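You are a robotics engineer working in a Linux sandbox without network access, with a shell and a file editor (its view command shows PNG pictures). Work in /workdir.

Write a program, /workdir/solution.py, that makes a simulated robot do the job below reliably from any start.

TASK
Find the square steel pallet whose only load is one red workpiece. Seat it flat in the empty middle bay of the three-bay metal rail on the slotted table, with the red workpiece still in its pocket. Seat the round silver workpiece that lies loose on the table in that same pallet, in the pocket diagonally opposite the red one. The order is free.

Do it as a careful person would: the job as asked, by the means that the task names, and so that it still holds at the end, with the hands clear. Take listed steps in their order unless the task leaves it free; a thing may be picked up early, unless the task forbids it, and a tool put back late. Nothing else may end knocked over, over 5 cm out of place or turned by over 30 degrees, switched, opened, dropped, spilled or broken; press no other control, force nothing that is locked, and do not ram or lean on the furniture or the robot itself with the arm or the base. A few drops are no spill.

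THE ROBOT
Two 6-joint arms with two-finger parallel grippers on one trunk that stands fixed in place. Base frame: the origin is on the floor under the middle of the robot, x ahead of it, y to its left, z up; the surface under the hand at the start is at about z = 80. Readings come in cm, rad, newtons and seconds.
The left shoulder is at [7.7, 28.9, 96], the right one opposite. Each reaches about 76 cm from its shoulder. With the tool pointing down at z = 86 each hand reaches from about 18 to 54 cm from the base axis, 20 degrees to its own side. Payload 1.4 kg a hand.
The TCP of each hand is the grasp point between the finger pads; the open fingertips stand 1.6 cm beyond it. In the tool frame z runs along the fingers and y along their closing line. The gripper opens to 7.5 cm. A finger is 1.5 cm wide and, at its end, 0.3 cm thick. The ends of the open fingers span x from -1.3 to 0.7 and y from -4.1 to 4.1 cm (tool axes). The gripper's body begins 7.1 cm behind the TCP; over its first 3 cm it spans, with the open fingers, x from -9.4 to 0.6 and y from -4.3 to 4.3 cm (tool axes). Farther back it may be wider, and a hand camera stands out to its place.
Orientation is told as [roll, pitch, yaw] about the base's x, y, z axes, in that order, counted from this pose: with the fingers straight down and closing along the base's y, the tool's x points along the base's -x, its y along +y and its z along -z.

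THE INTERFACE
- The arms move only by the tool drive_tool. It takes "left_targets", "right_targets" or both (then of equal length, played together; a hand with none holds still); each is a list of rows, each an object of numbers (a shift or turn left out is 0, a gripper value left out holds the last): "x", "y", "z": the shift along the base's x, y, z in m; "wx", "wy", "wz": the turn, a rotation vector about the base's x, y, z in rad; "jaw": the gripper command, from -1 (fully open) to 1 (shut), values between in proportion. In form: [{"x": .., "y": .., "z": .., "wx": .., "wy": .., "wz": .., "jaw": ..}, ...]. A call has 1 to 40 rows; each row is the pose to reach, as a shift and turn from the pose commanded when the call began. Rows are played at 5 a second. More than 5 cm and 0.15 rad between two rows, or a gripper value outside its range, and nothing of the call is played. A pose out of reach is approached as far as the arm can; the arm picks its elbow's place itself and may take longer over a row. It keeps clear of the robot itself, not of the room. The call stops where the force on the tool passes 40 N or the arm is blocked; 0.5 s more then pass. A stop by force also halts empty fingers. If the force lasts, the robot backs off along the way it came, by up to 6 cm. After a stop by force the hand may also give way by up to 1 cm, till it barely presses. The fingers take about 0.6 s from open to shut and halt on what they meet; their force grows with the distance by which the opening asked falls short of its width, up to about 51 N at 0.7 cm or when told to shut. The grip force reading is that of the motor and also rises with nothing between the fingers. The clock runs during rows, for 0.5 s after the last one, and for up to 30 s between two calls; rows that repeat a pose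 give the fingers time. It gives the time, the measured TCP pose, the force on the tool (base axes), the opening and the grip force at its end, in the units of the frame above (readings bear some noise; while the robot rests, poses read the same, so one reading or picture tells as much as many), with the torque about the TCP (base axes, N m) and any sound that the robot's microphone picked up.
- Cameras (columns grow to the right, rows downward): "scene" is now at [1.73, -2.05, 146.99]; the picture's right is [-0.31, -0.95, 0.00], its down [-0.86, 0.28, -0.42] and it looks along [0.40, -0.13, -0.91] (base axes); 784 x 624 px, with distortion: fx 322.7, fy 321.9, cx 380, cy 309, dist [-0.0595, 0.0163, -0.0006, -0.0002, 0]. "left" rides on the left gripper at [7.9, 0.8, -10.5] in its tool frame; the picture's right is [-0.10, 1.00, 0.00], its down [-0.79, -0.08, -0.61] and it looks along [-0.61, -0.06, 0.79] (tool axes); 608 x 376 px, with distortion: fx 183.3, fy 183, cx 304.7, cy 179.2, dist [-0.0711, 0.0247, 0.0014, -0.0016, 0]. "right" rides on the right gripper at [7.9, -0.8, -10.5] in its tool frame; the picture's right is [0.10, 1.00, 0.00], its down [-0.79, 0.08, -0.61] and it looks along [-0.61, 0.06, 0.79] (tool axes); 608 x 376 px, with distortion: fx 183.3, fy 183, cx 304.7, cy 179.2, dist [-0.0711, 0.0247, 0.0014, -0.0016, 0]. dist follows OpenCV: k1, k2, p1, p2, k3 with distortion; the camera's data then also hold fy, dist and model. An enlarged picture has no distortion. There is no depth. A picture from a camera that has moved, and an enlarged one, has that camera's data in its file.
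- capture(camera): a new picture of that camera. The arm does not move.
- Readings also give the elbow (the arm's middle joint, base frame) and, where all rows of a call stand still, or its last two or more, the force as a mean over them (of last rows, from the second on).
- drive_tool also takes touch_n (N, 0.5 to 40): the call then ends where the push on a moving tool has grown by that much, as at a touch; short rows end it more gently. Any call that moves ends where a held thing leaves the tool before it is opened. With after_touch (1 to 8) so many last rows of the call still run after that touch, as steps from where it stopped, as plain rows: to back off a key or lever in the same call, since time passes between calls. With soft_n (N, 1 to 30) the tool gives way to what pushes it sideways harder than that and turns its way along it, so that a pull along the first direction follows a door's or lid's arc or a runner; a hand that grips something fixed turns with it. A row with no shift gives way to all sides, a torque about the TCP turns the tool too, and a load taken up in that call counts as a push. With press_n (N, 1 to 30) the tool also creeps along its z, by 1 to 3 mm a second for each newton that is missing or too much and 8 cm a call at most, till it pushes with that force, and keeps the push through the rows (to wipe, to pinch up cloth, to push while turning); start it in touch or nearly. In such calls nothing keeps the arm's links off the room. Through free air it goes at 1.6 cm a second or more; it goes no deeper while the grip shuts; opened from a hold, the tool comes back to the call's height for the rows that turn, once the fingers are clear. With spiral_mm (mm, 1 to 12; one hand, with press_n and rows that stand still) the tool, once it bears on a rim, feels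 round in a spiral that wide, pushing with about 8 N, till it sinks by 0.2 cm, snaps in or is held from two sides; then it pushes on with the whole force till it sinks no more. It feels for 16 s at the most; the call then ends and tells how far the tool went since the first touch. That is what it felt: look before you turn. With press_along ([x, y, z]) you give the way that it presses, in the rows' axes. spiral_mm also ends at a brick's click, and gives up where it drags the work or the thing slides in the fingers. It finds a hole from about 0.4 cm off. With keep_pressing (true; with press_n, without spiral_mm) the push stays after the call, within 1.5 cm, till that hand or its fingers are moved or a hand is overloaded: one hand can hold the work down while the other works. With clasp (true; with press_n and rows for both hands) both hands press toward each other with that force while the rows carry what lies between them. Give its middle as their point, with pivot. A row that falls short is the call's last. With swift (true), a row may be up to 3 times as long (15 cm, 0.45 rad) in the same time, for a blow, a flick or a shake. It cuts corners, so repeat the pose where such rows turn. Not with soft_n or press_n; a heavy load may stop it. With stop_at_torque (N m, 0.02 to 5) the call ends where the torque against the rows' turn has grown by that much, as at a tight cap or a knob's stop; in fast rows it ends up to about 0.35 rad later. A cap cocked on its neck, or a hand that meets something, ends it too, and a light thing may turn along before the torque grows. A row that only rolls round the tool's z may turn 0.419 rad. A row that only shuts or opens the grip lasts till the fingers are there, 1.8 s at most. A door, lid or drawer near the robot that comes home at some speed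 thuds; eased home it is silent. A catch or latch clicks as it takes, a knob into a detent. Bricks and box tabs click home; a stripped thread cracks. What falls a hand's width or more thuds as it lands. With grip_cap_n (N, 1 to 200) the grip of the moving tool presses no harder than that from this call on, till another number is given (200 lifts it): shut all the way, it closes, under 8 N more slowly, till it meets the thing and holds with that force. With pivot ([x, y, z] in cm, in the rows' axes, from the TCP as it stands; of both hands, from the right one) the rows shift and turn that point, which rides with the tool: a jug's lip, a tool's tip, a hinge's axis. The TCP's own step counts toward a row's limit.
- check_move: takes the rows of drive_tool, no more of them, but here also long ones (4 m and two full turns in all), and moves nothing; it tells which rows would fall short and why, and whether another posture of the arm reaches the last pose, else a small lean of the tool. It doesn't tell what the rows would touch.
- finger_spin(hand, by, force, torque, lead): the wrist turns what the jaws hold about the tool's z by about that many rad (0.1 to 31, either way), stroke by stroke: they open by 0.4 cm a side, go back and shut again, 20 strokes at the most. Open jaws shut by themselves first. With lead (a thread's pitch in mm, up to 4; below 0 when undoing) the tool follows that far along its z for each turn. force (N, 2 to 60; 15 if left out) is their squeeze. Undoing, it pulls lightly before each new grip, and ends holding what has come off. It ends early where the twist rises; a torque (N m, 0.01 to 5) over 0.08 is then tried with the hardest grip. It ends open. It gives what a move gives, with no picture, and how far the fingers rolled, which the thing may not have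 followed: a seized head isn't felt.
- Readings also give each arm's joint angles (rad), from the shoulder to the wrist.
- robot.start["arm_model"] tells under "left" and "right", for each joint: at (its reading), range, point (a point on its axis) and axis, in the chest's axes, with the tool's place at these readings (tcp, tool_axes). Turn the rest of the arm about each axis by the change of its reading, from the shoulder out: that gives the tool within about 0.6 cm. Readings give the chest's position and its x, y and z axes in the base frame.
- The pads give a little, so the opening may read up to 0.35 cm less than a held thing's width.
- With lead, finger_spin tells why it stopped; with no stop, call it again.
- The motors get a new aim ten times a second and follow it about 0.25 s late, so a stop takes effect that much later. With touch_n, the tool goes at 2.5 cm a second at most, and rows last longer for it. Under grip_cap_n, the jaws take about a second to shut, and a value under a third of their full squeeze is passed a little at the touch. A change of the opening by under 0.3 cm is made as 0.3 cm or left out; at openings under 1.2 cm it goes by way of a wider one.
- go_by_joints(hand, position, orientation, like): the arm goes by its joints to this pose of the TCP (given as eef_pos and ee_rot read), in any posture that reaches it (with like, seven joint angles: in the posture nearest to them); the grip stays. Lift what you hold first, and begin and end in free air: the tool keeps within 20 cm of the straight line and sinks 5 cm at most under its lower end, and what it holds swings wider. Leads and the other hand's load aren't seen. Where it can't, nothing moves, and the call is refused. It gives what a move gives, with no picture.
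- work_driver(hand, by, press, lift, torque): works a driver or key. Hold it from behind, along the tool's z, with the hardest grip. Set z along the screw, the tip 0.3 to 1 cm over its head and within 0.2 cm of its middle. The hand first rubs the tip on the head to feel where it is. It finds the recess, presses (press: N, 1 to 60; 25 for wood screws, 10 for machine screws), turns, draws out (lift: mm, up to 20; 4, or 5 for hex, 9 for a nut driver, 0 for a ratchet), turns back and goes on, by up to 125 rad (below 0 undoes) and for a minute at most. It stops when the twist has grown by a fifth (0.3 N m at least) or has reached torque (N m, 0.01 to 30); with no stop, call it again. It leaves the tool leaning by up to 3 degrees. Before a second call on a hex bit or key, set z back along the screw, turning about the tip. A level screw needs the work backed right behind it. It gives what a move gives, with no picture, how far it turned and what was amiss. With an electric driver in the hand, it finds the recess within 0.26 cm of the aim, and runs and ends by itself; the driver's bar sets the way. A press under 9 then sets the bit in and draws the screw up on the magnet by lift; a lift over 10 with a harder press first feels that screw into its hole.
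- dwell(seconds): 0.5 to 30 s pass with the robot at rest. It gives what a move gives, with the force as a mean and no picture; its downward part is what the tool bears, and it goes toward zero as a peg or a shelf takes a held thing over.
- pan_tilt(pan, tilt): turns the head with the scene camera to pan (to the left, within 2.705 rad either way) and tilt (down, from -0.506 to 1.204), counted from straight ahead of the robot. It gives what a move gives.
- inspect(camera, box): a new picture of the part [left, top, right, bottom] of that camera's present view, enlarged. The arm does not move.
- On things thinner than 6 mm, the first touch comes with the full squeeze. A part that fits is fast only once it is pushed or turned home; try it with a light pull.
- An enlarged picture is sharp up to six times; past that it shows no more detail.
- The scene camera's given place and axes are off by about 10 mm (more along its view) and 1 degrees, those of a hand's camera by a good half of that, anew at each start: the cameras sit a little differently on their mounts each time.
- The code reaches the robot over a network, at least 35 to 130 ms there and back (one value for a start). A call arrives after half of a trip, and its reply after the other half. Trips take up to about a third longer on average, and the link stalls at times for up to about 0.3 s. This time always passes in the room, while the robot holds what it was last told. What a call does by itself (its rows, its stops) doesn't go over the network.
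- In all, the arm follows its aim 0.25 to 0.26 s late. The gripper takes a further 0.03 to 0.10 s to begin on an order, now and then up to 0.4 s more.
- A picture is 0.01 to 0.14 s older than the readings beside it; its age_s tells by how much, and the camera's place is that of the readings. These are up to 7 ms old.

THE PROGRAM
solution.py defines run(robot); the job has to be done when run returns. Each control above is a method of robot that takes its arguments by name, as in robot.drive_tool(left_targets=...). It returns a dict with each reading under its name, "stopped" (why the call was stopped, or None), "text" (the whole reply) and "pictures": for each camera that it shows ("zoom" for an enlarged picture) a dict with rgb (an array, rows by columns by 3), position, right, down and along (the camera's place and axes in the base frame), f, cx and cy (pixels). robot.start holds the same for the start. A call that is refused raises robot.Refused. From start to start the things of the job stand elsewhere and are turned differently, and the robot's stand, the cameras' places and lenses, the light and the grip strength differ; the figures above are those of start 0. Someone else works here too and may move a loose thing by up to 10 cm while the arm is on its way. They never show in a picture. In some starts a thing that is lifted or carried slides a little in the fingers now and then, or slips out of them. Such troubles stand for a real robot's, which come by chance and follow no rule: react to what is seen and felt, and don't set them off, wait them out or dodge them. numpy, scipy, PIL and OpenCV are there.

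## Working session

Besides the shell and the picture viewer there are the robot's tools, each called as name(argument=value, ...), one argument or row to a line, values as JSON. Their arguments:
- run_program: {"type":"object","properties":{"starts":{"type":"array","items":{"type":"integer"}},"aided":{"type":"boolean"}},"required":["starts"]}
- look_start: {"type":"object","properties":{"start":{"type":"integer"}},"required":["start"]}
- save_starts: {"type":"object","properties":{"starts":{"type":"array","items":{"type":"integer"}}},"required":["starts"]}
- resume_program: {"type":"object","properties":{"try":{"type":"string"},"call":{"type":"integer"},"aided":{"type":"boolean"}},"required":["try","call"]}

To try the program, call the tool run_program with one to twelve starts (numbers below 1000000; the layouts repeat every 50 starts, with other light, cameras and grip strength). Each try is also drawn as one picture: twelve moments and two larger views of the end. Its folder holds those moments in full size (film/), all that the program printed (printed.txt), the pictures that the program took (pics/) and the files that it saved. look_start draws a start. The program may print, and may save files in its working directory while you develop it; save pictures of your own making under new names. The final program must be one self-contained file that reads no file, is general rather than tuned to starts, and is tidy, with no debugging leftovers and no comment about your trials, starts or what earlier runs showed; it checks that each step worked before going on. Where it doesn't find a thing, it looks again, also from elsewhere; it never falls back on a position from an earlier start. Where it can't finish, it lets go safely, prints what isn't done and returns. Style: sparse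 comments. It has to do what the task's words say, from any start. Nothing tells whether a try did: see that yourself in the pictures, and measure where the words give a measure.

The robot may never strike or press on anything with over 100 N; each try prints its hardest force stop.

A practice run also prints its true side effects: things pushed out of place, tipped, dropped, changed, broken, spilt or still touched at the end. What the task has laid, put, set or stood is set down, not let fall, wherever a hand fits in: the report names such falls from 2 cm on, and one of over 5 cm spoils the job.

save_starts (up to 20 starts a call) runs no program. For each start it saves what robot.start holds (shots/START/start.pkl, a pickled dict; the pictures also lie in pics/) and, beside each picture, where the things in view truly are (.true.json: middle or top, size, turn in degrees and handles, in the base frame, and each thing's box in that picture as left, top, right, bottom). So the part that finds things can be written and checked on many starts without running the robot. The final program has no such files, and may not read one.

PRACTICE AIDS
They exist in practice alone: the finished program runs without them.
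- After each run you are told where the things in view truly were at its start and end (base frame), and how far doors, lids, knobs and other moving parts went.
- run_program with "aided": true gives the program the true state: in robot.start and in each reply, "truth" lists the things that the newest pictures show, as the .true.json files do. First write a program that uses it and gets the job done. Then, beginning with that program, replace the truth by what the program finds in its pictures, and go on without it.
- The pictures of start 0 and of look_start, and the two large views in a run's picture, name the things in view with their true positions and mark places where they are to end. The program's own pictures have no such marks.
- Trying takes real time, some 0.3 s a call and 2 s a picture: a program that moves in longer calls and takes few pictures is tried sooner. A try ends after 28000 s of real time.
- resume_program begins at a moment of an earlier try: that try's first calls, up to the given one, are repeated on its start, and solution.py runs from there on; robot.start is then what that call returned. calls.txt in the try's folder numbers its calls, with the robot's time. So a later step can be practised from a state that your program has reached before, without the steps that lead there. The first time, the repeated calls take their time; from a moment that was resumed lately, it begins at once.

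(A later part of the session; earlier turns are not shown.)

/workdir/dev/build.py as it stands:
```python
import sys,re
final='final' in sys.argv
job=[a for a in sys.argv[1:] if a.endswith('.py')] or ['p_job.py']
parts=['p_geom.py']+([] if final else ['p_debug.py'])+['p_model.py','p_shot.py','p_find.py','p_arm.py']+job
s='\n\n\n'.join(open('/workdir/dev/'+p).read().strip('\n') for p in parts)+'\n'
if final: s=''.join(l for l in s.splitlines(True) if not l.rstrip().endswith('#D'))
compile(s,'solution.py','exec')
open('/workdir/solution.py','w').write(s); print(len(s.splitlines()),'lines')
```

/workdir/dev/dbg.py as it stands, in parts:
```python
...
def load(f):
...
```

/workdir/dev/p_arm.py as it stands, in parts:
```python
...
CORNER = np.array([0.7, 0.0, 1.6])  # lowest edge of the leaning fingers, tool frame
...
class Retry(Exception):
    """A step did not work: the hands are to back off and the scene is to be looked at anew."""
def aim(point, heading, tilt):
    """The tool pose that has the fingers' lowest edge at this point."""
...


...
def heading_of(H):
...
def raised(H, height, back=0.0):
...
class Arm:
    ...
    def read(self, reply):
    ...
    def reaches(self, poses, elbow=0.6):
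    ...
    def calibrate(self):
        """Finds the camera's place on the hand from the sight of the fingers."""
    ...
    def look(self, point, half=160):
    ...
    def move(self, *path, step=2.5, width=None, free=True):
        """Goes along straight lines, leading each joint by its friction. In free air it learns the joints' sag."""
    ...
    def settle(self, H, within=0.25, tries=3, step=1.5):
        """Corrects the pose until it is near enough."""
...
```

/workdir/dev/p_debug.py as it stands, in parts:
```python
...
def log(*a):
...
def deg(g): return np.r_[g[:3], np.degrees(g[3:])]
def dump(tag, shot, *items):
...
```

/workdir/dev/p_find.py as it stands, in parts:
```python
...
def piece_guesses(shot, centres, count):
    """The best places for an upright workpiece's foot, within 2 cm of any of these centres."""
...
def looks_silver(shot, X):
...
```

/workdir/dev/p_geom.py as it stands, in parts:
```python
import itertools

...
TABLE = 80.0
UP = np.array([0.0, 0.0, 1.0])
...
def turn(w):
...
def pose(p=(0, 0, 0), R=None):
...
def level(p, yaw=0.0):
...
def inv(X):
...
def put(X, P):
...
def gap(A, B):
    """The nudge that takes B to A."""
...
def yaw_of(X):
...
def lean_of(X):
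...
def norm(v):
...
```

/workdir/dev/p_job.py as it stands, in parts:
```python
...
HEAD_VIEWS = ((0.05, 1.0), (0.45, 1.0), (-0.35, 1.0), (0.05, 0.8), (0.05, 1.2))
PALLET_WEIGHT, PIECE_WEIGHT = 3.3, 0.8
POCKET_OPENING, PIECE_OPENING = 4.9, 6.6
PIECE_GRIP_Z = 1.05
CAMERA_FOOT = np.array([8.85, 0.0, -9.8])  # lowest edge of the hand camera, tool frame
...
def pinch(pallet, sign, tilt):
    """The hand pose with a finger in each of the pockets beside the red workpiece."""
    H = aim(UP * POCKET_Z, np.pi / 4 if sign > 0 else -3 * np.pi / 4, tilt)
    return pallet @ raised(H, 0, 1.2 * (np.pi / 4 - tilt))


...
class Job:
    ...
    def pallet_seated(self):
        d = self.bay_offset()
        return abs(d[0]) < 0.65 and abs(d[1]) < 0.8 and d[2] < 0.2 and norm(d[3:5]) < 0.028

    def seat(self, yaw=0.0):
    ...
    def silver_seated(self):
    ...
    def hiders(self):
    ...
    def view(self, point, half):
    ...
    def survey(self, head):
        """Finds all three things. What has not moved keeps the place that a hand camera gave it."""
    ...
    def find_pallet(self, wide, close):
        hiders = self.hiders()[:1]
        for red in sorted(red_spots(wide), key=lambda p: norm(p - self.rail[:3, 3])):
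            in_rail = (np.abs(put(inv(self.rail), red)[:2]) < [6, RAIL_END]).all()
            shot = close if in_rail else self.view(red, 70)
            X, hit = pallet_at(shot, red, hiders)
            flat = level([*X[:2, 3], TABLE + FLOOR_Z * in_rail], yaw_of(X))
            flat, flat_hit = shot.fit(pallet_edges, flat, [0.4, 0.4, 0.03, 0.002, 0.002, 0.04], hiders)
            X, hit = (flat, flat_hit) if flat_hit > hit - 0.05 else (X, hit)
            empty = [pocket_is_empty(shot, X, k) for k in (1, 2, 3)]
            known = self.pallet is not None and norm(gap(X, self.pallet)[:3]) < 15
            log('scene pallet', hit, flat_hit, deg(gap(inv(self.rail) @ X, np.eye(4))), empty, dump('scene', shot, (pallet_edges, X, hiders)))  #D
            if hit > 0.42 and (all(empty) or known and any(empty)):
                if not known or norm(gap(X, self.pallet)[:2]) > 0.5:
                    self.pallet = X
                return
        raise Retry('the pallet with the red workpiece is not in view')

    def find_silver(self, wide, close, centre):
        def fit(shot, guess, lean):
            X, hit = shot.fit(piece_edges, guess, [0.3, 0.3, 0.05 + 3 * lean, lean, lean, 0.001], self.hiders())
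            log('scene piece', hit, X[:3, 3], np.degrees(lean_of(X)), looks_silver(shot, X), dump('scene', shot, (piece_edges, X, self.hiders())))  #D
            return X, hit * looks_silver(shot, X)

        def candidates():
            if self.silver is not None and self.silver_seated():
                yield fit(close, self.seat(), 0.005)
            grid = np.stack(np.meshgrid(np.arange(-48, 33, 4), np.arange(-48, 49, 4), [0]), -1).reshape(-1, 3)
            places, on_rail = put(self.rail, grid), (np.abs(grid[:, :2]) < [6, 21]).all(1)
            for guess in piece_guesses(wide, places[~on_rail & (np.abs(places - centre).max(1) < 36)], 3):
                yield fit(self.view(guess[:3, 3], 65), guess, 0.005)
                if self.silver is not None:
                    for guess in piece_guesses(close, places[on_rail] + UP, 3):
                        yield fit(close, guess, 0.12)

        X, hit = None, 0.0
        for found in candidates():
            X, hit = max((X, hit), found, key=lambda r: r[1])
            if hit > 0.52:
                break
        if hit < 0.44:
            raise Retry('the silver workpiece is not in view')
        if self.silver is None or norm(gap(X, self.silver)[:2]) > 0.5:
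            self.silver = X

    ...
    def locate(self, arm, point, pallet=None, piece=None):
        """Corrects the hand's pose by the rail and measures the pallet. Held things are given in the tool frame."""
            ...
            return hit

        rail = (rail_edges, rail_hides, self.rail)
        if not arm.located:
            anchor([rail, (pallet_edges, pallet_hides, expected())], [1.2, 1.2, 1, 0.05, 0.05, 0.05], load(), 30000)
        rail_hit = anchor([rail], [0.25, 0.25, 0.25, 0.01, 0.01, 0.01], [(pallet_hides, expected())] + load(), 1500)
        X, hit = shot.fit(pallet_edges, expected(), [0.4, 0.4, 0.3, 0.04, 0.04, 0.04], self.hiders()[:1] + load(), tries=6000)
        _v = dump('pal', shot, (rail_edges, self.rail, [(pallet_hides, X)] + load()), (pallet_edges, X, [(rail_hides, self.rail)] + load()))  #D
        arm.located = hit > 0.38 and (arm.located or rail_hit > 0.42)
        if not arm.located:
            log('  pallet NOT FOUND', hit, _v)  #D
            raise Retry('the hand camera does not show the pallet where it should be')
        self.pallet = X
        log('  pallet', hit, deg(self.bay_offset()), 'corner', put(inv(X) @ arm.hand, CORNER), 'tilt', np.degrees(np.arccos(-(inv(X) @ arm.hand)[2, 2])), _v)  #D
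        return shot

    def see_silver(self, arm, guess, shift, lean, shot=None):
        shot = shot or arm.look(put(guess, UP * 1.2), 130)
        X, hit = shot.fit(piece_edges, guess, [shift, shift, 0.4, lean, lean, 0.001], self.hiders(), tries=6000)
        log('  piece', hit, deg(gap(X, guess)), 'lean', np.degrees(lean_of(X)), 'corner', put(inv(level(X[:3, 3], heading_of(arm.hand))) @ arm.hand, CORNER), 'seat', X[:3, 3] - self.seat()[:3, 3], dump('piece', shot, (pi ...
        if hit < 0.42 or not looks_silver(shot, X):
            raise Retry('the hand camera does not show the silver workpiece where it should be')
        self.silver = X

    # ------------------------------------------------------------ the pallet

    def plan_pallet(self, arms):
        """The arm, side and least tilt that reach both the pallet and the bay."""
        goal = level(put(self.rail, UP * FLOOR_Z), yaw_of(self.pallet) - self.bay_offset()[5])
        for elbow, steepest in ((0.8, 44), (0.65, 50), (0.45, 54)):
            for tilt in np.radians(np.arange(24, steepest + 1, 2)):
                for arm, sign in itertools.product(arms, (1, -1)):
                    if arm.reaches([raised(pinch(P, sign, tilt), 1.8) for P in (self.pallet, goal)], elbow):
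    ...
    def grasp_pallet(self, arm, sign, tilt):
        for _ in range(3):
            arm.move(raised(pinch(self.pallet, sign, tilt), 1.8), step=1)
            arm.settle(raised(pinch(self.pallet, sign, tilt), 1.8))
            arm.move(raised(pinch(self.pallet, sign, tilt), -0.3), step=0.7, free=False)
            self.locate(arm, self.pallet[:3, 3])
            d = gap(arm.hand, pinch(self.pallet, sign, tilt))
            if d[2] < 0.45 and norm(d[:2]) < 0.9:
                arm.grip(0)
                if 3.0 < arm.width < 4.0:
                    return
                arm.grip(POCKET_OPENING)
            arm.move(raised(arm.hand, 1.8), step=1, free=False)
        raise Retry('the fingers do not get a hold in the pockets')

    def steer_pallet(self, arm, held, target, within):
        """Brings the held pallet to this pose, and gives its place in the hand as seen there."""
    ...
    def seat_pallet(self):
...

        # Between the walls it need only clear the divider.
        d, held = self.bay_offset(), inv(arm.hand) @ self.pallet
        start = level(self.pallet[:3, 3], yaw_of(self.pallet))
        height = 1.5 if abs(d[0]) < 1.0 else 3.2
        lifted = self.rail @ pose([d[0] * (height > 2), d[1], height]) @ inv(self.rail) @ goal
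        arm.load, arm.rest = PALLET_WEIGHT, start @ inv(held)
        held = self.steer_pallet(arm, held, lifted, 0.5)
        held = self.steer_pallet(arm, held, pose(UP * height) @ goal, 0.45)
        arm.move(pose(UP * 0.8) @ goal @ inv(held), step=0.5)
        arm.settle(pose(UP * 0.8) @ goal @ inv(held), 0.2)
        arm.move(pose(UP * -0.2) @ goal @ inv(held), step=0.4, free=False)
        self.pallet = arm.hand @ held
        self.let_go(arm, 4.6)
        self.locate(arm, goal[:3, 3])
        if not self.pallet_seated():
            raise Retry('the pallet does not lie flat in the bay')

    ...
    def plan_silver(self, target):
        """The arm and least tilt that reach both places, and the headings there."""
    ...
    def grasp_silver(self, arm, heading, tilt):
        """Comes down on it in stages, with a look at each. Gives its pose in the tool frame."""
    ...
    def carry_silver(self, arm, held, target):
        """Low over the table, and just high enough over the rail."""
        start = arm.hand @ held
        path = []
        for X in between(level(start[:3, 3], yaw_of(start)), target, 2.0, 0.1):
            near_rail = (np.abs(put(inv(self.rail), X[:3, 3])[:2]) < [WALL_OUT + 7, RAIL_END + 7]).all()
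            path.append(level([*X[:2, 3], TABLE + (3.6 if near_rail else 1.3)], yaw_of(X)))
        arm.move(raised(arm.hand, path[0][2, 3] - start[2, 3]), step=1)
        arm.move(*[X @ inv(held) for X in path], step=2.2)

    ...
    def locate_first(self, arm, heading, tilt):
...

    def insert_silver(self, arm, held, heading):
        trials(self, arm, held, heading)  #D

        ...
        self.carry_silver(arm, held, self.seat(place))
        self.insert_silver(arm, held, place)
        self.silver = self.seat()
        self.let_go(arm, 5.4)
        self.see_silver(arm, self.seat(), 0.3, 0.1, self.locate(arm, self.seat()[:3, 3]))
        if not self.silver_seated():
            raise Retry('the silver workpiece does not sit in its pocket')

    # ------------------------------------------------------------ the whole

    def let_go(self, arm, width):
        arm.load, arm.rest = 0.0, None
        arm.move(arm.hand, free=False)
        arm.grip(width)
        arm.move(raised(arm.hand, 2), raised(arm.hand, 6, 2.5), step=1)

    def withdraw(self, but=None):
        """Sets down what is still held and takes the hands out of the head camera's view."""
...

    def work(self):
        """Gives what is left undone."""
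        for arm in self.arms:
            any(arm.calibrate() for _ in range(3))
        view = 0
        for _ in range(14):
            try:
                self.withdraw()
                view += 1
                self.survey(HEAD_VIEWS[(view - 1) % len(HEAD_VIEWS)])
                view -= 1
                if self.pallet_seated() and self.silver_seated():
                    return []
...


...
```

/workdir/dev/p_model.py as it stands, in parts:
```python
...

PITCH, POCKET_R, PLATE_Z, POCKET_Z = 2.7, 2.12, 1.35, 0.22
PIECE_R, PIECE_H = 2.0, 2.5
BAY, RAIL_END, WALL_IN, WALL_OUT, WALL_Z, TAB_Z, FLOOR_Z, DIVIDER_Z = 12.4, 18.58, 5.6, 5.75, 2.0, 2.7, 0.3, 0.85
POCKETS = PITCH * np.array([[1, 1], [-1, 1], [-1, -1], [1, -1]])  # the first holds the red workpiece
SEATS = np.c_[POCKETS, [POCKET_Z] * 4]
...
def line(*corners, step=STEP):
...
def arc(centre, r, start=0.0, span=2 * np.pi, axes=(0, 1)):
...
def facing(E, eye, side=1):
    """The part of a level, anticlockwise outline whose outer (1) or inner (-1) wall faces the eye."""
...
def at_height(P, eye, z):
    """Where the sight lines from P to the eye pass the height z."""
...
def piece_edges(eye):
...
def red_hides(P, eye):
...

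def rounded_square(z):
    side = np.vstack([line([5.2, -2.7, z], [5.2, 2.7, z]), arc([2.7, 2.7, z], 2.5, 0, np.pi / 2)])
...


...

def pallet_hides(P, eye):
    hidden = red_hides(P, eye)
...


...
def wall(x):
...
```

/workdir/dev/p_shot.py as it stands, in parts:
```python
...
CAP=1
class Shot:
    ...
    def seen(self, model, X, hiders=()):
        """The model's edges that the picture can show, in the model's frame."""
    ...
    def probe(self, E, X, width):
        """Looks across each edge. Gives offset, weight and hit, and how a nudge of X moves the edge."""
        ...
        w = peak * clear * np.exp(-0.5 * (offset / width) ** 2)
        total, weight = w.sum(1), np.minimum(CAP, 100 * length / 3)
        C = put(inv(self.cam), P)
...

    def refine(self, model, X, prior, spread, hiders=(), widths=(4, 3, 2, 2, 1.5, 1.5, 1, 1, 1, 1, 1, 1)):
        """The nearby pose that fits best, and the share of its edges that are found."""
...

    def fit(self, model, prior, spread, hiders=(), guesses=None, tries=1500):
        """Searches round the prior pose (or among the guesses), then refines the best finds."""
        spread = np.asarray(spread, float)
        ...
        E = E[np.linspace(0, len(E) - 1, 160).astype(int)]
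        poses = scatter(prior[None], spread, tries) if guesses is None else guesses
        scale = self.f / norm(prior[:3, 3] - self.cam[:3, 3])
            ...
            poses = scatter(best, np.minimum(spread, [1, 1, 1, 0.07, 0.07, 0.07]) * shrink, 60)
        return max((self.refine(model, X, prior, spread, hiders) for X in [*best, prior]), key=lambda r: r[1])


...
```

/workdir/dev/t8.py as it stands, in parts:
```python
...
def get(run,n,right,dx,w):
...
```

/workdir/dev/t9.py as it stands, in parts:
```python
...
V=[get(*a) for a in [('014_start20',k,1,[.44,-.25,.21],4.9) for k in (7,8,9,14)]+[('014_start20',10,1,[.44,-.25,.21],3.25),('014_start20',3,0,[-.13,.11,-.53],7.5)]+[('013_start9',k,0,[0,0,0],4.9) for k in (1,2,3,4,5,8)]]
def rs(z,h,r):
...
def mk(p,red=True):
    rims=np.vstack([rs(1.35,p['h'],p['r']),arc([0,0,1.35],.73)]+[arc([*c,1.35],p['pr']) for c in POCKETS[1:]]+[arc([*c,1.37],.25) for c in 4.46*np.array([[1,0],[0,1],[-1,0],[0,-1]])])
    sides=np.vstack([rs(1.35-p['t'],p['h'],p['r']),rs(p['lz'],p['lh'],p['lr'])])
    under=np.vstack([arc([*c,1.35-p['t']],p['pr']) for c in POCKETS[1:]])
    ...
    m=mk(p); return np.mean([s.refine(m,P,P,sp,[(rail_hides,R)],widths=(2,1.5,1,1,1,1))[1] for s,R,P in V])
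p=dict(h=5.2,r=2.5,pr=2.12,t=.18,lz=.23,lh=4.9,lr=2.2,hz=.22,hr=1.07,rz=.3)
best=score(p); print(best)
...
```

```bash
cd /workdir/dev && python3 - <<'E'
s=open('t9.py').read()
s=s.replace("rs(p['lz'],p['lh'],p['lr'])])","rs(p['lz'],p['lh'],p['lr']),rs(p['l0'],p['lh'],p['lr'])])")
s=s.replace("arc([*c,1.37],.25)","arc([*c,p['sz']],p['sr'])").replace("4.46*np","p['sd']*np")
s=s.replace("p=dict(h=5.2,r=2.5,pr=2.12,t=.18,lz=.23,lh=4.9,lr=2.2,hz=.22,hr=1.07,rz=.3)","p=dict(h=5.22,r=2.35,pr=2.12,t=.2,lz=.3,l0=.08,lh=4.85,lr=2.2,hz=.28,hr=1.05,rz=.3,sz=1.4,sr=.25,sd=4.46)")
open('t9.py','w').write(s)
E
python3 t9.py; python3 - <<'E'
import json
T=json.load(open('/workdir/shots/20/pics/000_scene.true.json'))
for t in (T if isinstance(T,list) else T.get('things',T)):
    if isinstance(t,dict) and ('three' in t.get('name','') or 'red' in t.get('name','') or 'bay' in t.get('name','')): print(t)
E
```

```text
0.514478082773346
0.525 {'h': 5.22, 'r': 2.35, 'pr': 2.12, 't': 0.2, 'lz': 0.3, 'l0': 0.08, 'lh': 4.85, 'lr': 2.56, 'hz': 0.22, 'hr': 1.05, 'rz': 0.3, 'sz': 1.34, 'sr': 0.25, 'sd': 4.46}
0.528 {'h': 5.22, 'r': 2.35, 'pr': 2.12, 't': 0.2, 'lz': 0.34, 'l0': 0.04, 'lh': 4.85, 'lr': 2.44, 'hz': 0.22, 'hr': 1.05, 'rz': 0.3, 'sz': 1.34, 'sr': 0.21, 'sd': 4.5}
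0.529 {'h': 5.24, 'r': 2.35, 'pr': 2.12, 't': 0.2, 'lz': 0.34, 'l0': 0.04, 'lh': 4.85, 'lr': 2.44, 'hz': 0.22, 'hr': 1.05, 'rz': 0.3, 'sz': 1.34, 'sr': 0.21, 'sd': 4.5}
0.52 0.53 [-0.02 -0.03  0.03 -0.04  0.44  0.57] [0.11 0.29 0.23]
0.48 0.51 [-0.02 -0.03  0.02 -0.07  0.22  0.5 ] [0.18 0.31 0.12]
0.42 0.38 [ 0.85  0.47 -0.13  0.69 -0.7  -0.69] [ 0.36 -0.84 -1.38]
0.46 0.49 [-0.08 -0.08  0.05 -0.24  0.4   0.37] [0.16 0.29 0.29]
0.41 0.47 [-0.01  0.18 -0.11  0.1   1.02 -0.15] [ 1.5  -0.92  1.54]
0.54 0.55 [ 0.12 -0.1  -0.08 -0.15 -0.26  0.62] [0.28 0.09 0.7 ]
0.59 0.6 [ 0.01 -0.01 -0.01 -0.01 -0.01  0.06] [ 0.26 -0.07 -0.44]
0.59 0.6 [ 0.   -0.   -0.   -0.01 -0.02  0.03] [ 0.21  0.22 -0.01]
0.56 0.58 [ 0.01 -0.01 -0.   -0.06 -0.07  0.06] [ 0.2   0.11 -0.05]
0.57 0.6 [ 0.01 -0.01  0.   -0.06 -0.05  0.04] [ 0.2   0.18 -0.28]
0.52 0.55 [ 0.03 -0.01  0.   -0.07 -0.12  0.24] [ 0.2   0.2  -0.24]
0.56 0.58 [ 0.01 -0.01 -0.   -0.05 -0.06  0.04] [ 0.21  0.1  -0.07]
{'name': 'steel pallet three', 'centre': [55.2, 1.5, 81.0], 'size': [10.4, 10.4, 1.4], 'yaw': -180.0, 'tilt': 0, 'foot_top_z': [80.3, 81.7], 'box': [396, 296, 445, 338]}
{'name': 'middle rail bay', 'top': [55.0, 13.4, 80.3], 'size': [11.4, 11.2], 'yaw': -90.0}
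{'name': 'front left pocket of pallet three', 'top': [57.9, 4.2, 80.6], 'size': [4.3, 4.3], 'yaw': -180.0}
{'name': 'red workpiece', 'centre': [52.7, -1.2, 81.8], 'size': [4.0, 4.0, 2.5], 'yaw': -180.0, 'tilt': 0, 'foot_top_z': [80.6, 83.1], 'box': [422, 314, 441, 334]}
```

```bash
cd /workdir/dev && cat > t10.py <<'E'
exec(open('/workdir/dev/t9.py').read().split("best=score")[0])
p.update(h=5.23,r=2.35,hz=.22,sz=1.34,sr=.21,sd=4.5)
FX=[s.refine(mk(p),P,P,sp,[(rail_hides,R)])[0] for s,R,P in V]
for lr in (2.0,2.4):
  print('lr',lr)
  for lh in np.arange(4.2,5.21,.1):
    row=[]
    for z in np.arange(-.1,.61,.05):
        t=[]
        for (s,R,P),X in zip(V,FX):
            def m(eye):
                E=facing(rs(z,lh,lr),eye); E=E[~red_hides(E,eye)]
                return E[np.abs(at_height(E,eye,1.15)).max(1)>5.2]
            E=s.seen(m,X,[(rail_hides,R)])
            t.append(s.probe(E,X,.8)[2] if len(E)>8 else 0)
        row.append(np.mean(t))
    print('%.1f'%lh,' '.join('%2d'%(100*r) for r in row))
s,R,P=V[4]; im=cv2.resize(s.rgb[60:260,100:480,::-1],None,fx=3.6,fy=3.6,interpolation=cv2.INTER_CUBIC); cv2.imwrite('/workdir/pics/m1.png',im)
E
python3 t10.py
```

```text
lr 2.0
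4.2  9  4 10  9  6 11  1  0  0  0  2 11  1  1  1
4.3 15 18  7  4  8  9  7 11  1  1  0  1  7  1  1
4.4  6  6 11 17 19  8  7 15  7 11  0  0  1  4  7
4.5 12  7  5  8  6 10 21  8  5 14  7 11  0  1  2
4.6 12 11 10  8  8  5  5  6 14 18 10 13  6 11  1
4.7 25 18 10 10  7  9 10  6  3  4  8 19 16 11 11
4.8 34 35 34 19 10  4  5  9 10  6  4  4  5 13 25
4.9 27 23 25 38 43 24  7  4  4  7  8  7  8  7  5
5.0 22 21 31 24 18 36 50 27 10  4  4  5  5  7  7
5.1 18 24 21 21 27 25 20 32 45 33 16  7  5  3  5
5.2 12 11 16 20 20 23 20 23 26 33 31 32 24 12  5
lr 2.4
4.2  8  5 11  9  6 11  0  0  0  0  2 11  1  1  1
4.3 15 18  8  5  9  9  6 11  0  1  0  1  8  1  1
4.4  7  6 11 18 19  9  8 16  7 11  0  0  1  4  7
4.5 11  7  6  7  6 11 22  9  7 13  7 11  1  1  2
4.6 11 10 10  8  8  6  6  6 16 21 10 13  7 11  1
4.7 25 17  9 10  8  9 10  6  3  4  9 20 17 12 12
4.8 32 34 33 18 10  4  6  9  9  7  4  4  6 14 27
4.9 25 20 24 38 41 25  7  4  5  6  7  7  6  5  5
5.0 24 21 29 20 17 33 48 26 10  5  4  4  6  7  6
5.1 18 25 22 23 28 24 18 29 42 31 15  7  3  4  5
5.2 13 13 16 20 21 28 24 25 22 30 29 31 24 11  6
```

```bash
cd /workdir && python3 - <<'E'
import json,collections,numpy as np
D=collections.defaultdict(list)
for s in range(40):
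    T=json.load(open(f'shots/{s}/pics/000_scene.true.json'))
    T=T if isinstance(T,list) else T['things']
    for t in T:
        D[t['name']].append(t.get('centre',t.get('top'))+(t.get('size',[0,0,0])+[0])[:3])
for k,v in D.items():
    v=np.array(v); print(k,len(v),v[:,:3].min(0),v[:,:3].max(0),v[0,3:])
E
```

```text
steel pallet three 40 [54.9 -9.  81. ] [65.   1.5 81. ] [10.4 10.4  1.4]
middle rail bay 40 [55.   3.4 80.3] [65.  13.4 80.3] [11.4 11.2  0. ]
silver workpiece 40 [26.5 -9.4 81.2] [48.4 15.8 81.2] [4.  4.  2.5]
front left pocket of pallet three 40 [52.3 -6.3 80.6] [62.3  4.2 80.6] [4.3 4.3 0. ]
steel pallet two 38 [55.  15.8 81. ] [65.  25.8 81. ] [10.4 10.4  1.4]
red workpiece 39 [ 52.2 -11.7  81.8] [67.7 -1.2 81.8] [4.  4.  2.5]
near arm right jaw 11 [ 45.  -56.9  81.8] [ 55.  -46.9  81.8] [0. 0. 0.]
near arm wrist 8 [ 48.7 -58.7  86.6] [ 58.8 -48.7  86.6] [0. 0. 0.]
near arm left jaw 6 [ 45.  -60.5  81.8] [ 55.  -50.5  81.8] [0. 0. 0.]
red air valve 6 [ 41.5 -61.9  75.1] [ 51.5 -51.9  75.1] [0. 0. 0.]
near arm forearm 6 [ 55.8 -58.7  95. ] [ 65.8 -48.7  95. ] [0. 0. 0.]
near arm upper link 5 [ 61.5 -59.7  95.7] [ 66.5 -49.7  95.7] [0. 0. 0.]
near arm turret 5 [ 62.6 -58.4  87.1] [ 67.6 -48.4  87.1] [0. 0. 0.]
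```

View /workdir/runs/014_start20/film/04_58s.png

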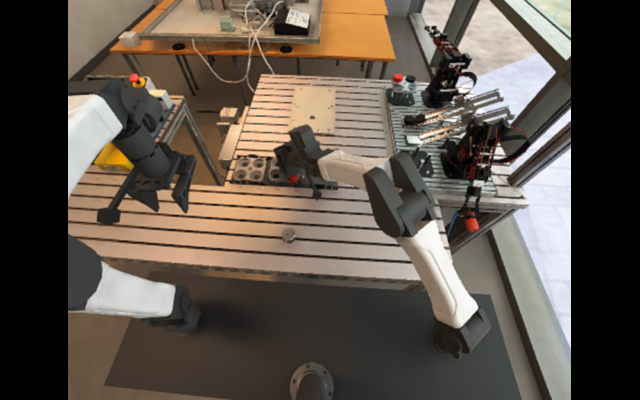

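```bash
cd /workdir/dev && python3 - <<'E'
def sub(f,*pairs):
    s=open(f).read()
    for a,b in pairs:
        assert a in s,(f,a)
        s=s.replace(a,b)
    open(f,'w').write(s)
sub('p_shot.py',("CAP=1\n",""),("np.minimum(CAP, 100 * length / 3)","np.minimum(1.5, 100 * length / 3)"),
 ("""        return max((self.refine(model, X, prior, spread, hiders) for X in [*best, prior]), key=lambda r: r[1])
""","""        fits = [self.refine(model, X, prior, spread, hiders) for X in [*best, prior]]
        return max(fits, key=lambda r: r[1] - 0.015 * norm(gap(r[0], prior) / spread))
"""),
 (", hiders=(), guesses=None, tries=1500):",", hiders=(), tries=1500):"),
 ("Searches round the prior pose (or among the guesses), then","Searches round the prior pose, then"),
 ("tries) if guesses is None else guesses","tries)"))
s=open('p_model.py').read()
a=s.index("def rounded_square"); b=s.index("def pallet_hides")
s=s[:a]+'''def rounded_square(z, half=5.23, r=2.35):
    c = half - r
    side = np.vstack([line([half, -c, z], [half, c, z]), arc([c, c, z], r, 0, np.pi / 2)])
    return np.vstack([(side.reshape(-1, 3) @ turn(UP * k * np.pi / 2).T).reshape(-1, 6) for k in range(4)])


PLATE_RIMS = np.vstack([rounded_square(PLATE_Z), arc([0, 0, PLATE_Z], 0.73)]
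                       + [arc([*c, PLATE_Z], POCKET_R) for c in POCKETS[1:]]
                       + [arc([*c, PLATE_Z], 0.22) for c in 4.5 * np.array([[1, 0], [0, 1], [-1, 0], [0, -1]])])
PLATE_SIDES = np.vstack([rounded_square(PLATE_Z - 0.2), rounded_square(0.2, 5.0, 2.1)])
POCKET_SIDES = np.vstack([arc([*c, PLATE_Z - 0.2], POCKET_R) for c in POCKETS[1:]])
POCKET_HOLES = [arc([*c, 0.22], 1.05) for c in POCKETS]


def pocket_hole(k, eye):
    E = POCKET_HOLES[k]
    return E[np.linalg.norm(at_height(E, eye, PLATE_Z) - POCKETS[k], axis=1) < POCKET_R - 0.1]


def plate_edges(eye):
    E = np.vstack([PLATE_RIMS, facing(PLATE_SIDES, eye), facing(POCKET_SIDES, eye, -1)]
                  + [pocket_hole(k, eye) for k in (1, 2, 3)])
    return E[~red_hides(E, eye)]


def pallet_edges(eye):
    red = piece_edges(eye - SEATS[0]) + np.r_[SEATS[0], 0, 0, 0]
    return np.vstack([plate_edges(eye), red[red[:, 2] > PLATE_Z + 0.1]])


'''+s[b:]
s=s.replace("2.7, 2.12, 1.35, 0.22","2.7, 2.12, 1.35, 0.3")
open('p_model.py','w').write(s)

s=open('p_job.py').read()
s=s.replace("PIECE_GRIP_Z = 1.05","PIECE_GRIP_Z = 1.15")
s=s.replace("H = aim(UP * POCKET_Z,","H = aim(UP * (POCKET_Z - 0.08),")
s=s.replace("abs(d[1]) < 0.8 and d[2] < 0.2 and","abs(d[1]) < 1.0 and d[2] < 0.2 and")
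s=s.replace("""        self.pallet = X
        log('  pallet', hit,""","""        if put(inv(X), shot.cam[:3, 3])[2] > 6:  # the red workpiece has some play in its pocket
            X = shot.refine(plate_edges, X, X, np.array([0.2] * 3 + [0.02] * 3), self.hiders()[:1] + load(), [1] * 6)[0]
        self.pallet = X
        log('  pallet', hit,""")
s=s.replace("arm.located = hit > 0.38 and","arm.located = hit > 0.34 and")
a=s.index("    def see_silver"); b=s.index("    # ------------------------------------------------------------ the pallet")
s=s[:a]+'''    def see_silver(self, arm, guess, shift, lean, least=0.42, shot=None):
        shot = shot or arm.look(put(guess, UP * 1.2), 130)
        X, hit = shot.fit(piece_edges, guess, [shift, shift, 0.4, lean, lean, 0.001], self.hiders(), tries=6000)
        log('  piece', hit, deg(gap(X, guess)), 'lean', np.degrees(lean_of(X)), 'corner', put(inv(level(X[:3, 3], heading_of(arm.hand))) @ arm.hand, CORNER), 'seat', X[:3, 3] - self.seat()[:3, 3], dump('piece', shot, (piece_edges, X, self.hiders())))  #D
        if hit < least or not looks_silver(shot, X):
            raise Retry('the hand camera does not show the silver workpiece where it should be')
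        self.silver = X

'''+s[b:]
s=s.replace("""        for _ in range(3):
            arm.move(target @ inv(held), step=1 if norm(gap(target, self.pallet)[:3]) > 4 else 0.5)
            arm.settle(target @ inv(held), 0.3, 2)
""","""        for _ in range(3):
            H = target @ inv(held)
            if put(H, CAMERA_FOOT)[2] < TABLE + 1.5 or not arm.reaches([H], 0.2):
                raise Retry('the pallet has turned in the fingers')
            arm.move(H, step=1 if norm(gap(target, self.pallet)[:3]) > 4 else 0.5)
            arm.settle(H, 0.3, 2)
""")
s=s.replace("""        held = self.steer_pallet(arm, held, pose(UP * height) @ goal, 0.45)
""","""        held = self.steer_pallet(arm, held, pose(UP * height) @ goal, 0.45)
        arm.rest = goal @ inv(held)
""")
s=s.replace("""            near_rail = (np.abs(put(inv(self.rail), X[:3, 3])[:2]) < [WALL_OUT + 7, RAIL_END + 7]).all()
            path.append(level([*X[:2, 3], TABLE + (3.6 if near_rail else 1.3)], yaw_of(X)))
""","""            near_rail = (np.abs(put(inv(self.rail), X[:3, 3])[:2]) < [WALL_OUT + 7, RAIL_END + 7]).all()
            near_red = norm((X[:3, 3] - put(self.pallet, SEATS[0]))[:2]) < 6.5
            path.append(level([*X[:2, 3], TABLE + (4.2 if near_red else 3.6 if near_rail else 1.3)], yaw_of(X)))
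""")
a=s.index("    def insert_silver"); b=s.index("    # ------------------------------------------------------------ the whole")
s=s[:a]+'''    def check_hold(self, arm, held):
        """Measures the pallet and the held workpiece in one picture. Gives the latter's pose in the tool frame."""
        shot = self.locate(arm, self.seat()[:3, 3], piece=held)
        self.see_silver(arm, arm.hand @ held, 0.35, 0.06, 0.3, shot)
        return inv(arm.hand) @ self.silver

    def insert_silver(self, arm, held, heading):
        """Straight down at first. If it lands on the rim, it is tipped and its low edge led to the pocket's wall."""
        def at(forward, height, tip=0.0):
            return self.seat(heading) @ pose([forward, 0, height], turn([0, -tip, 0])) @ inv(held)

        for tipped in (False, True, False, True, True):
            held = self.check_hold(arm, held)
            above = at(0.5, 2.0, 0.2) if tipped else at(-0.05, 1.6)
            arm.move(above, step=1)
            arm.settle(above, 0.2 if tipped else 0.13, 2)
            if tipped:
                arm.move(at(0.5, 0.6, 0.2), step=0.5, free=False)
                arm.move(at(-0.55, 0.5, 0.2), step=0.3, free=False)
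                arm.move(at(-0.4, 0.3), at(0, -0.4), step=0.5, free=False)
            else:
                arm.move(at(-0.05, -0.25), step=0.5, free=False)
            depth = gap(arm.hand, at(0, 0))[2]
            log('INSERT', tipped, gap(arm.hand, at(0, 0))[:3])  #D
            if depth < 0.45:
                return
            arm.move(raised(arm.hand, 2.2 - depth), step=0.7, free=False)
        raise Retry('the silver workpiece does not go into its pocket')

    def seat_silver(self):
        arm, pick, place, tilt = self.plan_silver(self.seat())
        self.withdraw(but=arm)
        self.locate_first(arm, place, tilt)
        arm, pick, place, tilt = self.plan_silver(self.seat())
        held = self.grasp_silver(arm, pick, tilt)
        self.carry_silver(arm, held, self.seat(place))
        self.insert_silver(arm, held, place)
        self.silver = self.seat()
        self.let_go(arm, 5.4)
        self.see_silver(arm, self.seat(), 0.3, 0.1, 0.3, self.locate(arm, self.seat()[:3, 3]))
        if not self.silver_seated():
            raise Retry('the silver workpiece does not sit in its pocket')

'''+s[b:]
a=s.index("    def work(self)")
s=s[:a]+'''    def undone(self):
        steps = []
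        if self.pallet is None or not self.pallet_seated():
            steps.append('seating the pallet in the middle bay')
        if self.silver is None or not self.silver_seated():
            steps.append('seating the silver workpiece in its pocket')
        return steps

    def work(self):
        """True once the head camera has seen the job done, with the hands withdrawn."""
        for arm in self.arms:
            any(arm.calibrate() for _ in range(3))
        views = itertools.cycle(HEAD_VIEWS)
        head = next(views)
        for _ in range(ATTEMPTS):
            surveyed = False
            try:
                self.withdraw()
                self.survey(head)
                surveyed = True
                if not self.undone():
                    return True
                if not self.pallet_seated():
                    self.seat_pallet()
                if not self.silver_seated():
                    self.seat_silver()
            except (Retry, self.robot.Refused) as trouble:
                print('Looking again:', trouble)
                log('RETRY', trouble)  #D
                head = head if surveyed else next(views)
        return False


def run(robot):
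    job = Job(robot)
    if job.work():
        print('Done: the pallet lies in the middle bay with both workpieces in their pockets.')
        return
    for _ in range(3):
        with contextlib.suppress(Retry, robot.Refused):
            job.withdraw()
    print('Not done:', '; '.join(job.undone() or ['the last check by sight']))
'''
s=s.replace("PALLET_WEIGHT, PIECE_WEIGHT =","ATTEMPTS = 14\nPALLET_WEIGHT, PIECE_WEIGHT =")
open('p_job.py','w').write(s)
sub('p_geom.py',("import itertools","import contextlib\nimport itertools"))
E
python3 build.py && cat > /workdir/dev/lg.sh <<'E'
#!/bin/bash
# usage: lg.sh run-prefix [pattern]
for d in /workdir/runs/$1*; do echo "== $(basename $d)"; grep -E "${2:-RETRY|STOP|SHORT|INSERT|plan|scene|NOT}" $d/log.txt | cut -c1-${W:-170}; done
E
chmod +x lg.sh
```

```text
1116 lines
```

run_program(
  starts=[0,1,4,9],
)

```text
start 0: the program ran to its end; ended at 81 s after 62 calls; force stops 0; side effects: none; picture: runs/015_start0/film.png
truly, at the start (base frame, cm): steel pallet three middle [55.0, -9.0, 81.0], turned -90.0 degrees; middle rail bay top [55.0, 3.4, 80.3], turned -90.0 degrees; silver workpiece middle [28.9, -5.9, 81.2], turned -20.0 degrees; front left pocket of pallet three top [52.3, -6.3, 80.6], turned -90.0 degrees; steel pallet two middle [55.0, 15.8, 81.0], turned -90.0 degrees; red workpiece middle [57.7, -11.7, 81.8], turned -90.0 degrees
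truly, at the end (base frame, cm): steel pallet three middle [54.9, 3.6, 81.0], turned -90.0 degrees; middle rail bay top [55.0, 3.4, 80.3], turned -90.0 degrees; silver workpiece middle [52.4, 6.3, 81.8], turned -3.0 degrees; front left pocket of pallet three top [52.2, 6.3, 80.6], turned -90.0 degrees; near arm right jaw middle [45.0, -56.9, 81.8], slid to -0.0 (shut -0.4, open 1.7); near arm wrist middle [48.7, -58.7, 86.6], turned to 2.0 degrees (shut -60.0, open 70.0); near arm left jaw middle [45.0, -60.5, 81.8], slid to -0.0 (shut -0.4, open 1.7); steel pallet two middle [55.0, 15.8, 81.0], turned -90.0 degrees; near arm forearm middle [55.8, -58.7, 95.0], turned to 48.0 degrees (shut -30.0, open 60.0); red air valve middle [41.5, -61.9, 75.1], turned to 0.0 degrees (shut 0.0, open 90.0); near arm upper link middle [61.5, -59.7, 95.7], turned to 0.0 degrees (shut -12.0, open 40.0)
truly, parts that move: near arm right jaw slides from -4 (shut) to 17 (open) mm: -0 at the start, -0 to -0 on the way, -0 at the end; near arm wrist turns from -60 (shut) to 70 (open) degrees: 2 at the start, 2 to 2 on the way, 2 at the end; near arm left jaw slides from -4 (shut) to 17 (open) mm: -0 at the start, -0 to -0 on the way, -0 at the end; near arm forearm turns from -30 (shut) to 60 (open) degrees: 48 at the start, 48 to 48 on the way, 48 at the end; red air valve turns from 0 (shut) to 90 (open) degrees: 0 at the start, 0 to 0 on the way, 0 at the end; near arm upper link turns from -12 (shut) to 40 (open) degrees: 0 at the start, 0 to 0 on the way, 0 at the end
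Done: the pallet lies in the middle bay with both workpieces in their pockets.

start 1: the program ran to its end; ended at 86 s after 60 calls; force stops 0; side effects: none; picture: runs/015_start1/film.png
truly, at the start (base frame, cm): steel pallet three middle [55.3, -6.4, 81.0], turned 179.0 degrees; middle rail bay top [55.0, 8.4, 80.3], turned -90.0 degrees; silver workpiece middle [42.5, 4.6, 81.2], turned -32.0 degrees; front left pocket of pallet three top [58.1, -3.8, 80.6], turned 179.0 degrees; red workpiece middle [52.5, -9.0, 81.8], turned 179.0 degrees; steel pallet two middle [55.0, 20.8, 81.0], turned -90.0 degrees
truly, at the end (base frame, cm): steel pallet three middle [54.8, 8.4, 81.0], turned -179.0 degrees; middle rail bay top [55.0, 8.4, 80.3], turned -90.0 degrees; silver workpiece middle [57.5, 11.1, 81.8], turned -17.0 degrees; front left pocket of pallet three top [57.5, 11.2, 80.6], turned -179.0 degrees; near arm right jaw middle [45.0, -51.9, 81.8], slid to -0.0 (shut -0.4, open 1.7); near arm wrist middle [48.7, -53.7, 86.6], turned to 2.0 degrees (shut -60.0, open 70.0); near arm left jaw middle [45.0, -55.5, 81.8], slid to -0.0 (shut -0.4, open 1.7); near arm forearm middle [55.8, -53.7, 95.0], turned to 48.0 degrees (shut -30.0, open 60.0); steel pallet two middle [55.0, 20.8, 81.0], turned -90.0 degrees; red air valve middle [41.5, -56.9, 75.1], turned to 0.0 degrees (shut 0.0, open 90.0); near arm upper link middle [61.5, -54.7, 95.7], turned to 0.0 degrees (shut -12.0, open 40.0); red workpiece middle [52.2, 5.7, 81.8], turned 180.0 degrees; near arm turret middle [62.6, -53.4, 87.1], turned to 0.0 degrees (shut -110.0, open 12.0)
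truly, parts that move: near arm right jaw slides from -4 (shut) to 17 (open) mm: -0 at the start, -0 to -0 on the way, -0 at the end; near arm wrist turns from -60 (shut) to 70 (open) degrees: 2 at the start, 2 to 2 on the way, 2 at the end; near arm left jaw slides from -4 (shut) to 17 (open) mm: -0 at the start, -0 to -0 on the way, -0 at the end; near arm forearm turns from -30 (shut) to 60 (open) degrees: 48 at the start, 48 to 48 on the way, 48 at the end; red air valve turns from 0 (shut) to 90 (open) degrees: 0 at the start, 0 to 0 on the way, 0 at the end; near arm upper link turns from -12 (shut) to 40 (open) degrees: 0 at the start, 0 to 0 on the way, 0 at the end; near arm turret turns from -110 (shut) to 12 (open) degrees: 0 at the start, 0 to 0 on the way, 0 at the end
Done: the pallet lies in the middle bay with both workpieces in their pockets.

start 4: the program ran to its end; ended at 87 s after 64 calls; force stops 0; side effects: none; picture: runs/015_start4/film.png
truly, at the start (base frame, cm): steel pallet three middle [65.0, -4.0, 81.0], turned -90.0 degrees; middle rail bay top [65.0, 8.4, 80.3], turned -90.0 degrees; silver workpiece middle [41.7, -4.5, 81.2], turned 30.0 degrees; front left pocket of pallet three top [62.3, -1.3, 80.6], turned -90.0 degrees; red workpiece middle [67.7, -6.7, 81.8], turned -90.0 degrees
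truly, at the end (base frame, cm): steel pallet three middle [64.8, 8.5, 81.0], turned -89.0 degrees; middle rail bay top [65.0, 8.4, 80.3], turned -90.0 degrees; silver workpiece middle [62.1, 11.1, 81.8], turned 63.0 degrees; front left pocket of pallet three top [62.0, 11.1, 80.6], turned -89.0 degrees; near arm wrist middle [58.7, -53.7, 86.6], turned to 2.0 degrees (shut -60.0, open 70.0); near arm left jaw middle [55.0, -55.5, 81.8], slid to -0.0 (shut -0.4, open 1.7); red air valve middle [51.5, -56.9, 75.1], turned to 0.0 degrees (shut 0.0, open 90.0); near arm forearm middle [65.8, -53.7, 95.0], turned to 48.0 degrees (shut -30.0, open 60.0)
truly, parts that move: near arm right jaw slides from -4 (shut) to 17 (open) mm: -0 at the start, -0 to -0 on the way, -0 at the end; near arm wrist turns from -60 (shut) to 70 (open) degrees: 2 at the start, 2 to 2 on the way, 2 at the end; near arm left jaw slides from -4 (shut) to 17 (open) mm: -0 at the start, -0 to -0 on the way, -0 at the end; red air valve turns from 0 (shut) to 90 (open) degrees: 0 at the start, 0 to 0 on the way, 0 at the end; near arm forearm turns from -30 (shut) to 60 (open) degrees: 48 at the start, 48 to 48 on the way, 48 at the end
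Looking again: the hand camera does not show the silver workpiece where it should be
Done: the pallet lies in the middle bay with both workpieces in their pockets.

start 9: the program ran to its end; ended at 117 s after 92 calls; force stops 0; side effects: none; picture: runs/015_start9/film.png
truly, at the start (base frame, cm): steel pallet three middle [55.0, -9.0, 81.0], turned -90.0 degrees; middle rail bay top [55.0, 3.4, 80.3], turned -90.0 degrees; silver workpiece middle [26.5, 5.4, 81.2], turned 155.0 degrees; front left pocket of pallet three top [52.3, -6.3, 80.6], turned -90.0 degrees; near arm right jaw middle [45.0, -56.9, 81.8], slid to -0.0 (shut -0.4, open 1.7); near arm wrist middle [48.7, -58.7, 86.6], turned to 2.0 degrees (shut -60.0, open 70.0); near arm left jaw middle [45.0, -60.5, 81.8], slid to -0.0 (shut -0.4, open 1.7); red air valve middle [41.5, -61.9, 75.1], turned to 0.0 degrees (shut 0.0, open 90.0); near arm forearm middle [55.8, -58.7, 95.0], turned to 48.0 degrees (shut -30.0, open 60.0); steel pallet two middle [55.0, 15.8, 81.0], turned -90.0 degrees; near arm upper link middle [61.5, -59.7, 95.7], turned to 0.0 degrees (shut -12.0, open 40.0); near arm turret middle [62.6, -58.4, 87.1], turned to 0.0 degrees (shut -110.0, open 12.0); red workpiece middle [57.7, -11.7, 81.8], turned -90.0 degrees
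truly, at the end (base frame, cm): steel pallet three middle [54.9, 3.6, 81.0], turned -89.0 degrees; middle rail bay top [55.0, 3.4, 80.3], turned -90.0 degrees; silver workpiece middle [52.3, 6.2, 81.8], turned 160.0 degrees; front left pocket of pallet three top [52.2, 6.3, 80.6], turned -89.0 degrees; near arm right jaw middle [45.0, -56.9, 81.8], slid to -0.0 (shut -0.4, open 1.7); near arm wrist middle [48.7, -58.7, 86.6], turned to 2.0 degrees (shut -60.0, open 70.0); steel pallet two middle [55.0, 15.8, 81.0], turned -90.0 degrees; near arm left jaw middle [45.0, -60.5, 81.8], slid to -0.0 (shut -0.4, open 1.7); near arm forearm middle [55.8, -58.7, 95.0], turned to 48.0 degrees (shut -30.0, open 60.0); red air valve middle [41.5, -61.9, 75.1], turned to 0.0 degrees (shut 0.0, open 90.0); near arm upper link middle [61.5, -59.7, 95.7], turned to 0.0 degrees (shut -12.0, open 40.0)
truly, parts that move: near arm right jaw slides from -4 (shut) to 17 (open) mm: -0 at the start, -0 to -0 on the way, -0 at the end; near arm wrist turns from -60 (shut) to 70 (open) degrees: 2 at the start, 2 to 2 on the way, 2 at the end; near arm left jaw slides from -4 (shut) to 17 (open) mm: -0 at the start, -0 to -0 on the way, -0 at the end; red air valve turns from 0 (shut) to 90 (open) degrees: 0 at the start, 0 to 0 on the way, 0 at the end; near arm forearm turns from -30 (shut) to 60 (open) degrees: 48 at the start, 48 to 48 on the way, 48 at the end; near arm upper link turns from -12 (shut) to 40 (open) degrees: 0 at the start, 0 to 0 on the way, 0 at the end; near arm turret turns from -110 (shut) to 12 (open) degrees: 0 at the start, 0 to 0 on the way, 0 at the end
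Looking again: the hand camera does not show the silver workpiece where it should be
Looking again: the left arm stopped (stopped in row 3 (left hand): the held thing left the tool; the commanded pose is now the measured one)
Looking again: the left arm stopped (stopped in row 7 (left hand): the held thing left the tool; the commanded pose is now the measured one)
Done: the pallet lies in the middle bay with both workpieces in their pockets.
```

```bash
cd /workdir && cat > dev/sum.py <<'E'
import sys,glob,re
for d in sorted(glob.glob('/workdir/runs/'+sys.argv[1]+'*')):
    L=open(d+'/log.txt').read().splitlines()
    out=[]
    for l in L:
        t=l.split()
        if not t: continue
        if t[0] in('left','right') and t[1]=='fingers': out.append('f'+t[2])
        elif t[0]=='rail': out.append('|R'+t[1])
        elif t[0]=='scene': out.append(('P' if t[1]=='pallet' else 'S')+t[2]+('' if 'False' not in l else 'x'))
        elif t[0]=='anchor': out.append('a'+t[1][1:])
        elif t[0]=='pallet' and t[1]=='NOT': out.append('pNOT'+t[3][1:]+t[-1])
        elif t[0]=='pallet': out.append('p'+t[1][1:])
        elif t[0]=='piece': out.append('s'+t[1][1:])
        elif t[0]=='plan': out.append('<'+' '.join(t[1:])+'>' if t[1]=='pallet' else '')
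        elif t[0]=='INSERT': out.append('INS'+t[1][0]+''.join(l.split(t[1])[1]))
        elif t[0]=='RETRY': out.append('RETRY('+' '.join(t[1:])[4:60]+')')
        elif t[0] in('SHORT',): out.append('SHORT')
        elif t[0]=='STOP': out.append('STOP@'+t[1])
        elif len(t)>1 and t[1]=='grip' and t[2]=='0': out.append('G'+t[4])
    print(d.split('/')[-1],' '.join(o for o in out if o))
E
python3 dev/sum.py 015
```

```text
015_start0 f0.73 f0.74 |R0.64 P0.6 S0.5 S0.51 S0.12 <pallet left 1 38.0 0.8> a.6 a.6 p.62 <pallet left 1 38.0 0.8> a.56 p.58 a.49 p.57 G3.27 a.5 p.58 a.53 p.58 a.51 p.6 a.55 p.57 s.52 s.61 s.65 G3.87 a.53 p.6 s.59 INSF [0.01 0.06 0.96] a.53 p.51 s.57 INST [0.09 0.06 -0.04] a.55 p.58 s.53 P0.53x S0.52
015_start1 f0.76 f0.73 |R0.6 P0.57 S0.71 <pallet right -1 36.0 0.8> a.5 a.51 p.5 <pallet right -1 40.0 0.8> a.46 p.59 a.49 p.59 G3.33 a.41 p.55 a.5 p.55 a.57 p.55 a.56 a.62 p.56 s.62 s.64 s.64 G3.89 a.55 p.5 s.5 INSF [0.19 -0.07 0.93] a.55 p.52 s.49 INST [0.07 -0.15 0.03] a.57 p.6 s.44 P0.54x S0.5 S0.11 S0.56x S0.52
015_start4 f0.82 f0.82 |R0.59 P0.59 S0.59 <pallet left 1 50.0 0.45> a.57 a.58 p.57 <pallet left 1 50.0 0.45> a.54 p.62 a.52 p.52 G3.25 a.53 p.61 a.44 p.6 a.53 p.62 s.51 s.09 RETRY(hand camera does not show the silver workpiece where it ) P0.57 S0.57 s.54 s.59 s.62 G3.86 a.52 p.48 s.55 INSF [0.06 -0.04 -0.06] a.58 p.46 s.53 P0.5x S0.51 S0.11x S0.49x S0.52 S0.34 S0.15 S0.49x S0.52 S0.34 S0.15 S0.49x S0.52 S0.35
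015_start9 f0.75 f0.8 |R0.62 P0.62 S0.62 <pallet left 1 36.0 0.8> a.59 a.57 p.64 <pallet left 1 38.0 0.8> a.56 p.65 a.51 p.6 G3.28 a.51 p.63 a.52 p.63 a.58 p.62 s.57 s.15 RETRY(hand camera does not show the silver workpiece where it ) P0.6 S0.7 s.55 s.63 s.61 G3.89 STOP@61.0 RETRY(left arm stopped (stopped in row 3 (left hand): the held) P0.6 S0.71 s.55 s.63 s.59 G3.89 STOP@77.2 RETRY(left arm stopped (stopped in row 7 (left hand): the held) P0.6 S0.7 s.51 s.61 s.62 G3.89 a.55 p.55 s.6 INSF [0.08 -0.16 1] a.55 p.54 s.61 INST [0.07 -0.06 -0.1] a.59 p.55 s.52 P0.52x S0.61
```

```bash
cd /workdir/dev && cat > ed.py <<'E'
def sub(f,*pairs):
    s=open('/workdir/dev/'+f).read()
    for a,b in pairs:
        assert s.count(a)==1,(f,a,s.count(a))
        s=s.replace(a,b)
    open('/workdir/dev/'+f,'w').write(s)
E
python3 - <<'E'
from ed import sub
sub('p_job.py',
("""            for guess in piece_guesses(wide, places[~on_rail & (np.abs(places - centre).max(1) < 36)], 3):
                yield fit(self.view(guess[:3, 3], 65), guess, 0.005)
                if self.silver is not None:
                    for guess in piece_guesses(close, places[on_rail] + UP, 3):
                        yield fit(close, guess, 0.12)
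""","""            for guess in piece_guesses(wide, places[~on_rail & (np.abs(places - centre).max(1) < 36)], 3):
                yield fit(self.view(guess[:3, 3], 65), guess, 0.005)
            if self.silver is not None:
                for guess in piece_guesses(close, places[on_rail] + UP, 4):
                    yield fit(close, guess, 0.12)
"""),
("if hit > 0.52:","if hit > 0.48:"),("if hit < 0.44:\n            raise Retry('the silver","if hit < 0.42:\n            raise Retry('the silver"),
("(False, True, False, True, True)","(True, True, False, True)"),
("Straight down at first. If it lands on the rim, it is tipped and its low edge led to the pocket's wall.","Tips the workpiece, leads its low edge to the pocket's wall and rights it; failing that, goes straight down."))
E
python3 build.py
```

```text
1116 lines
```

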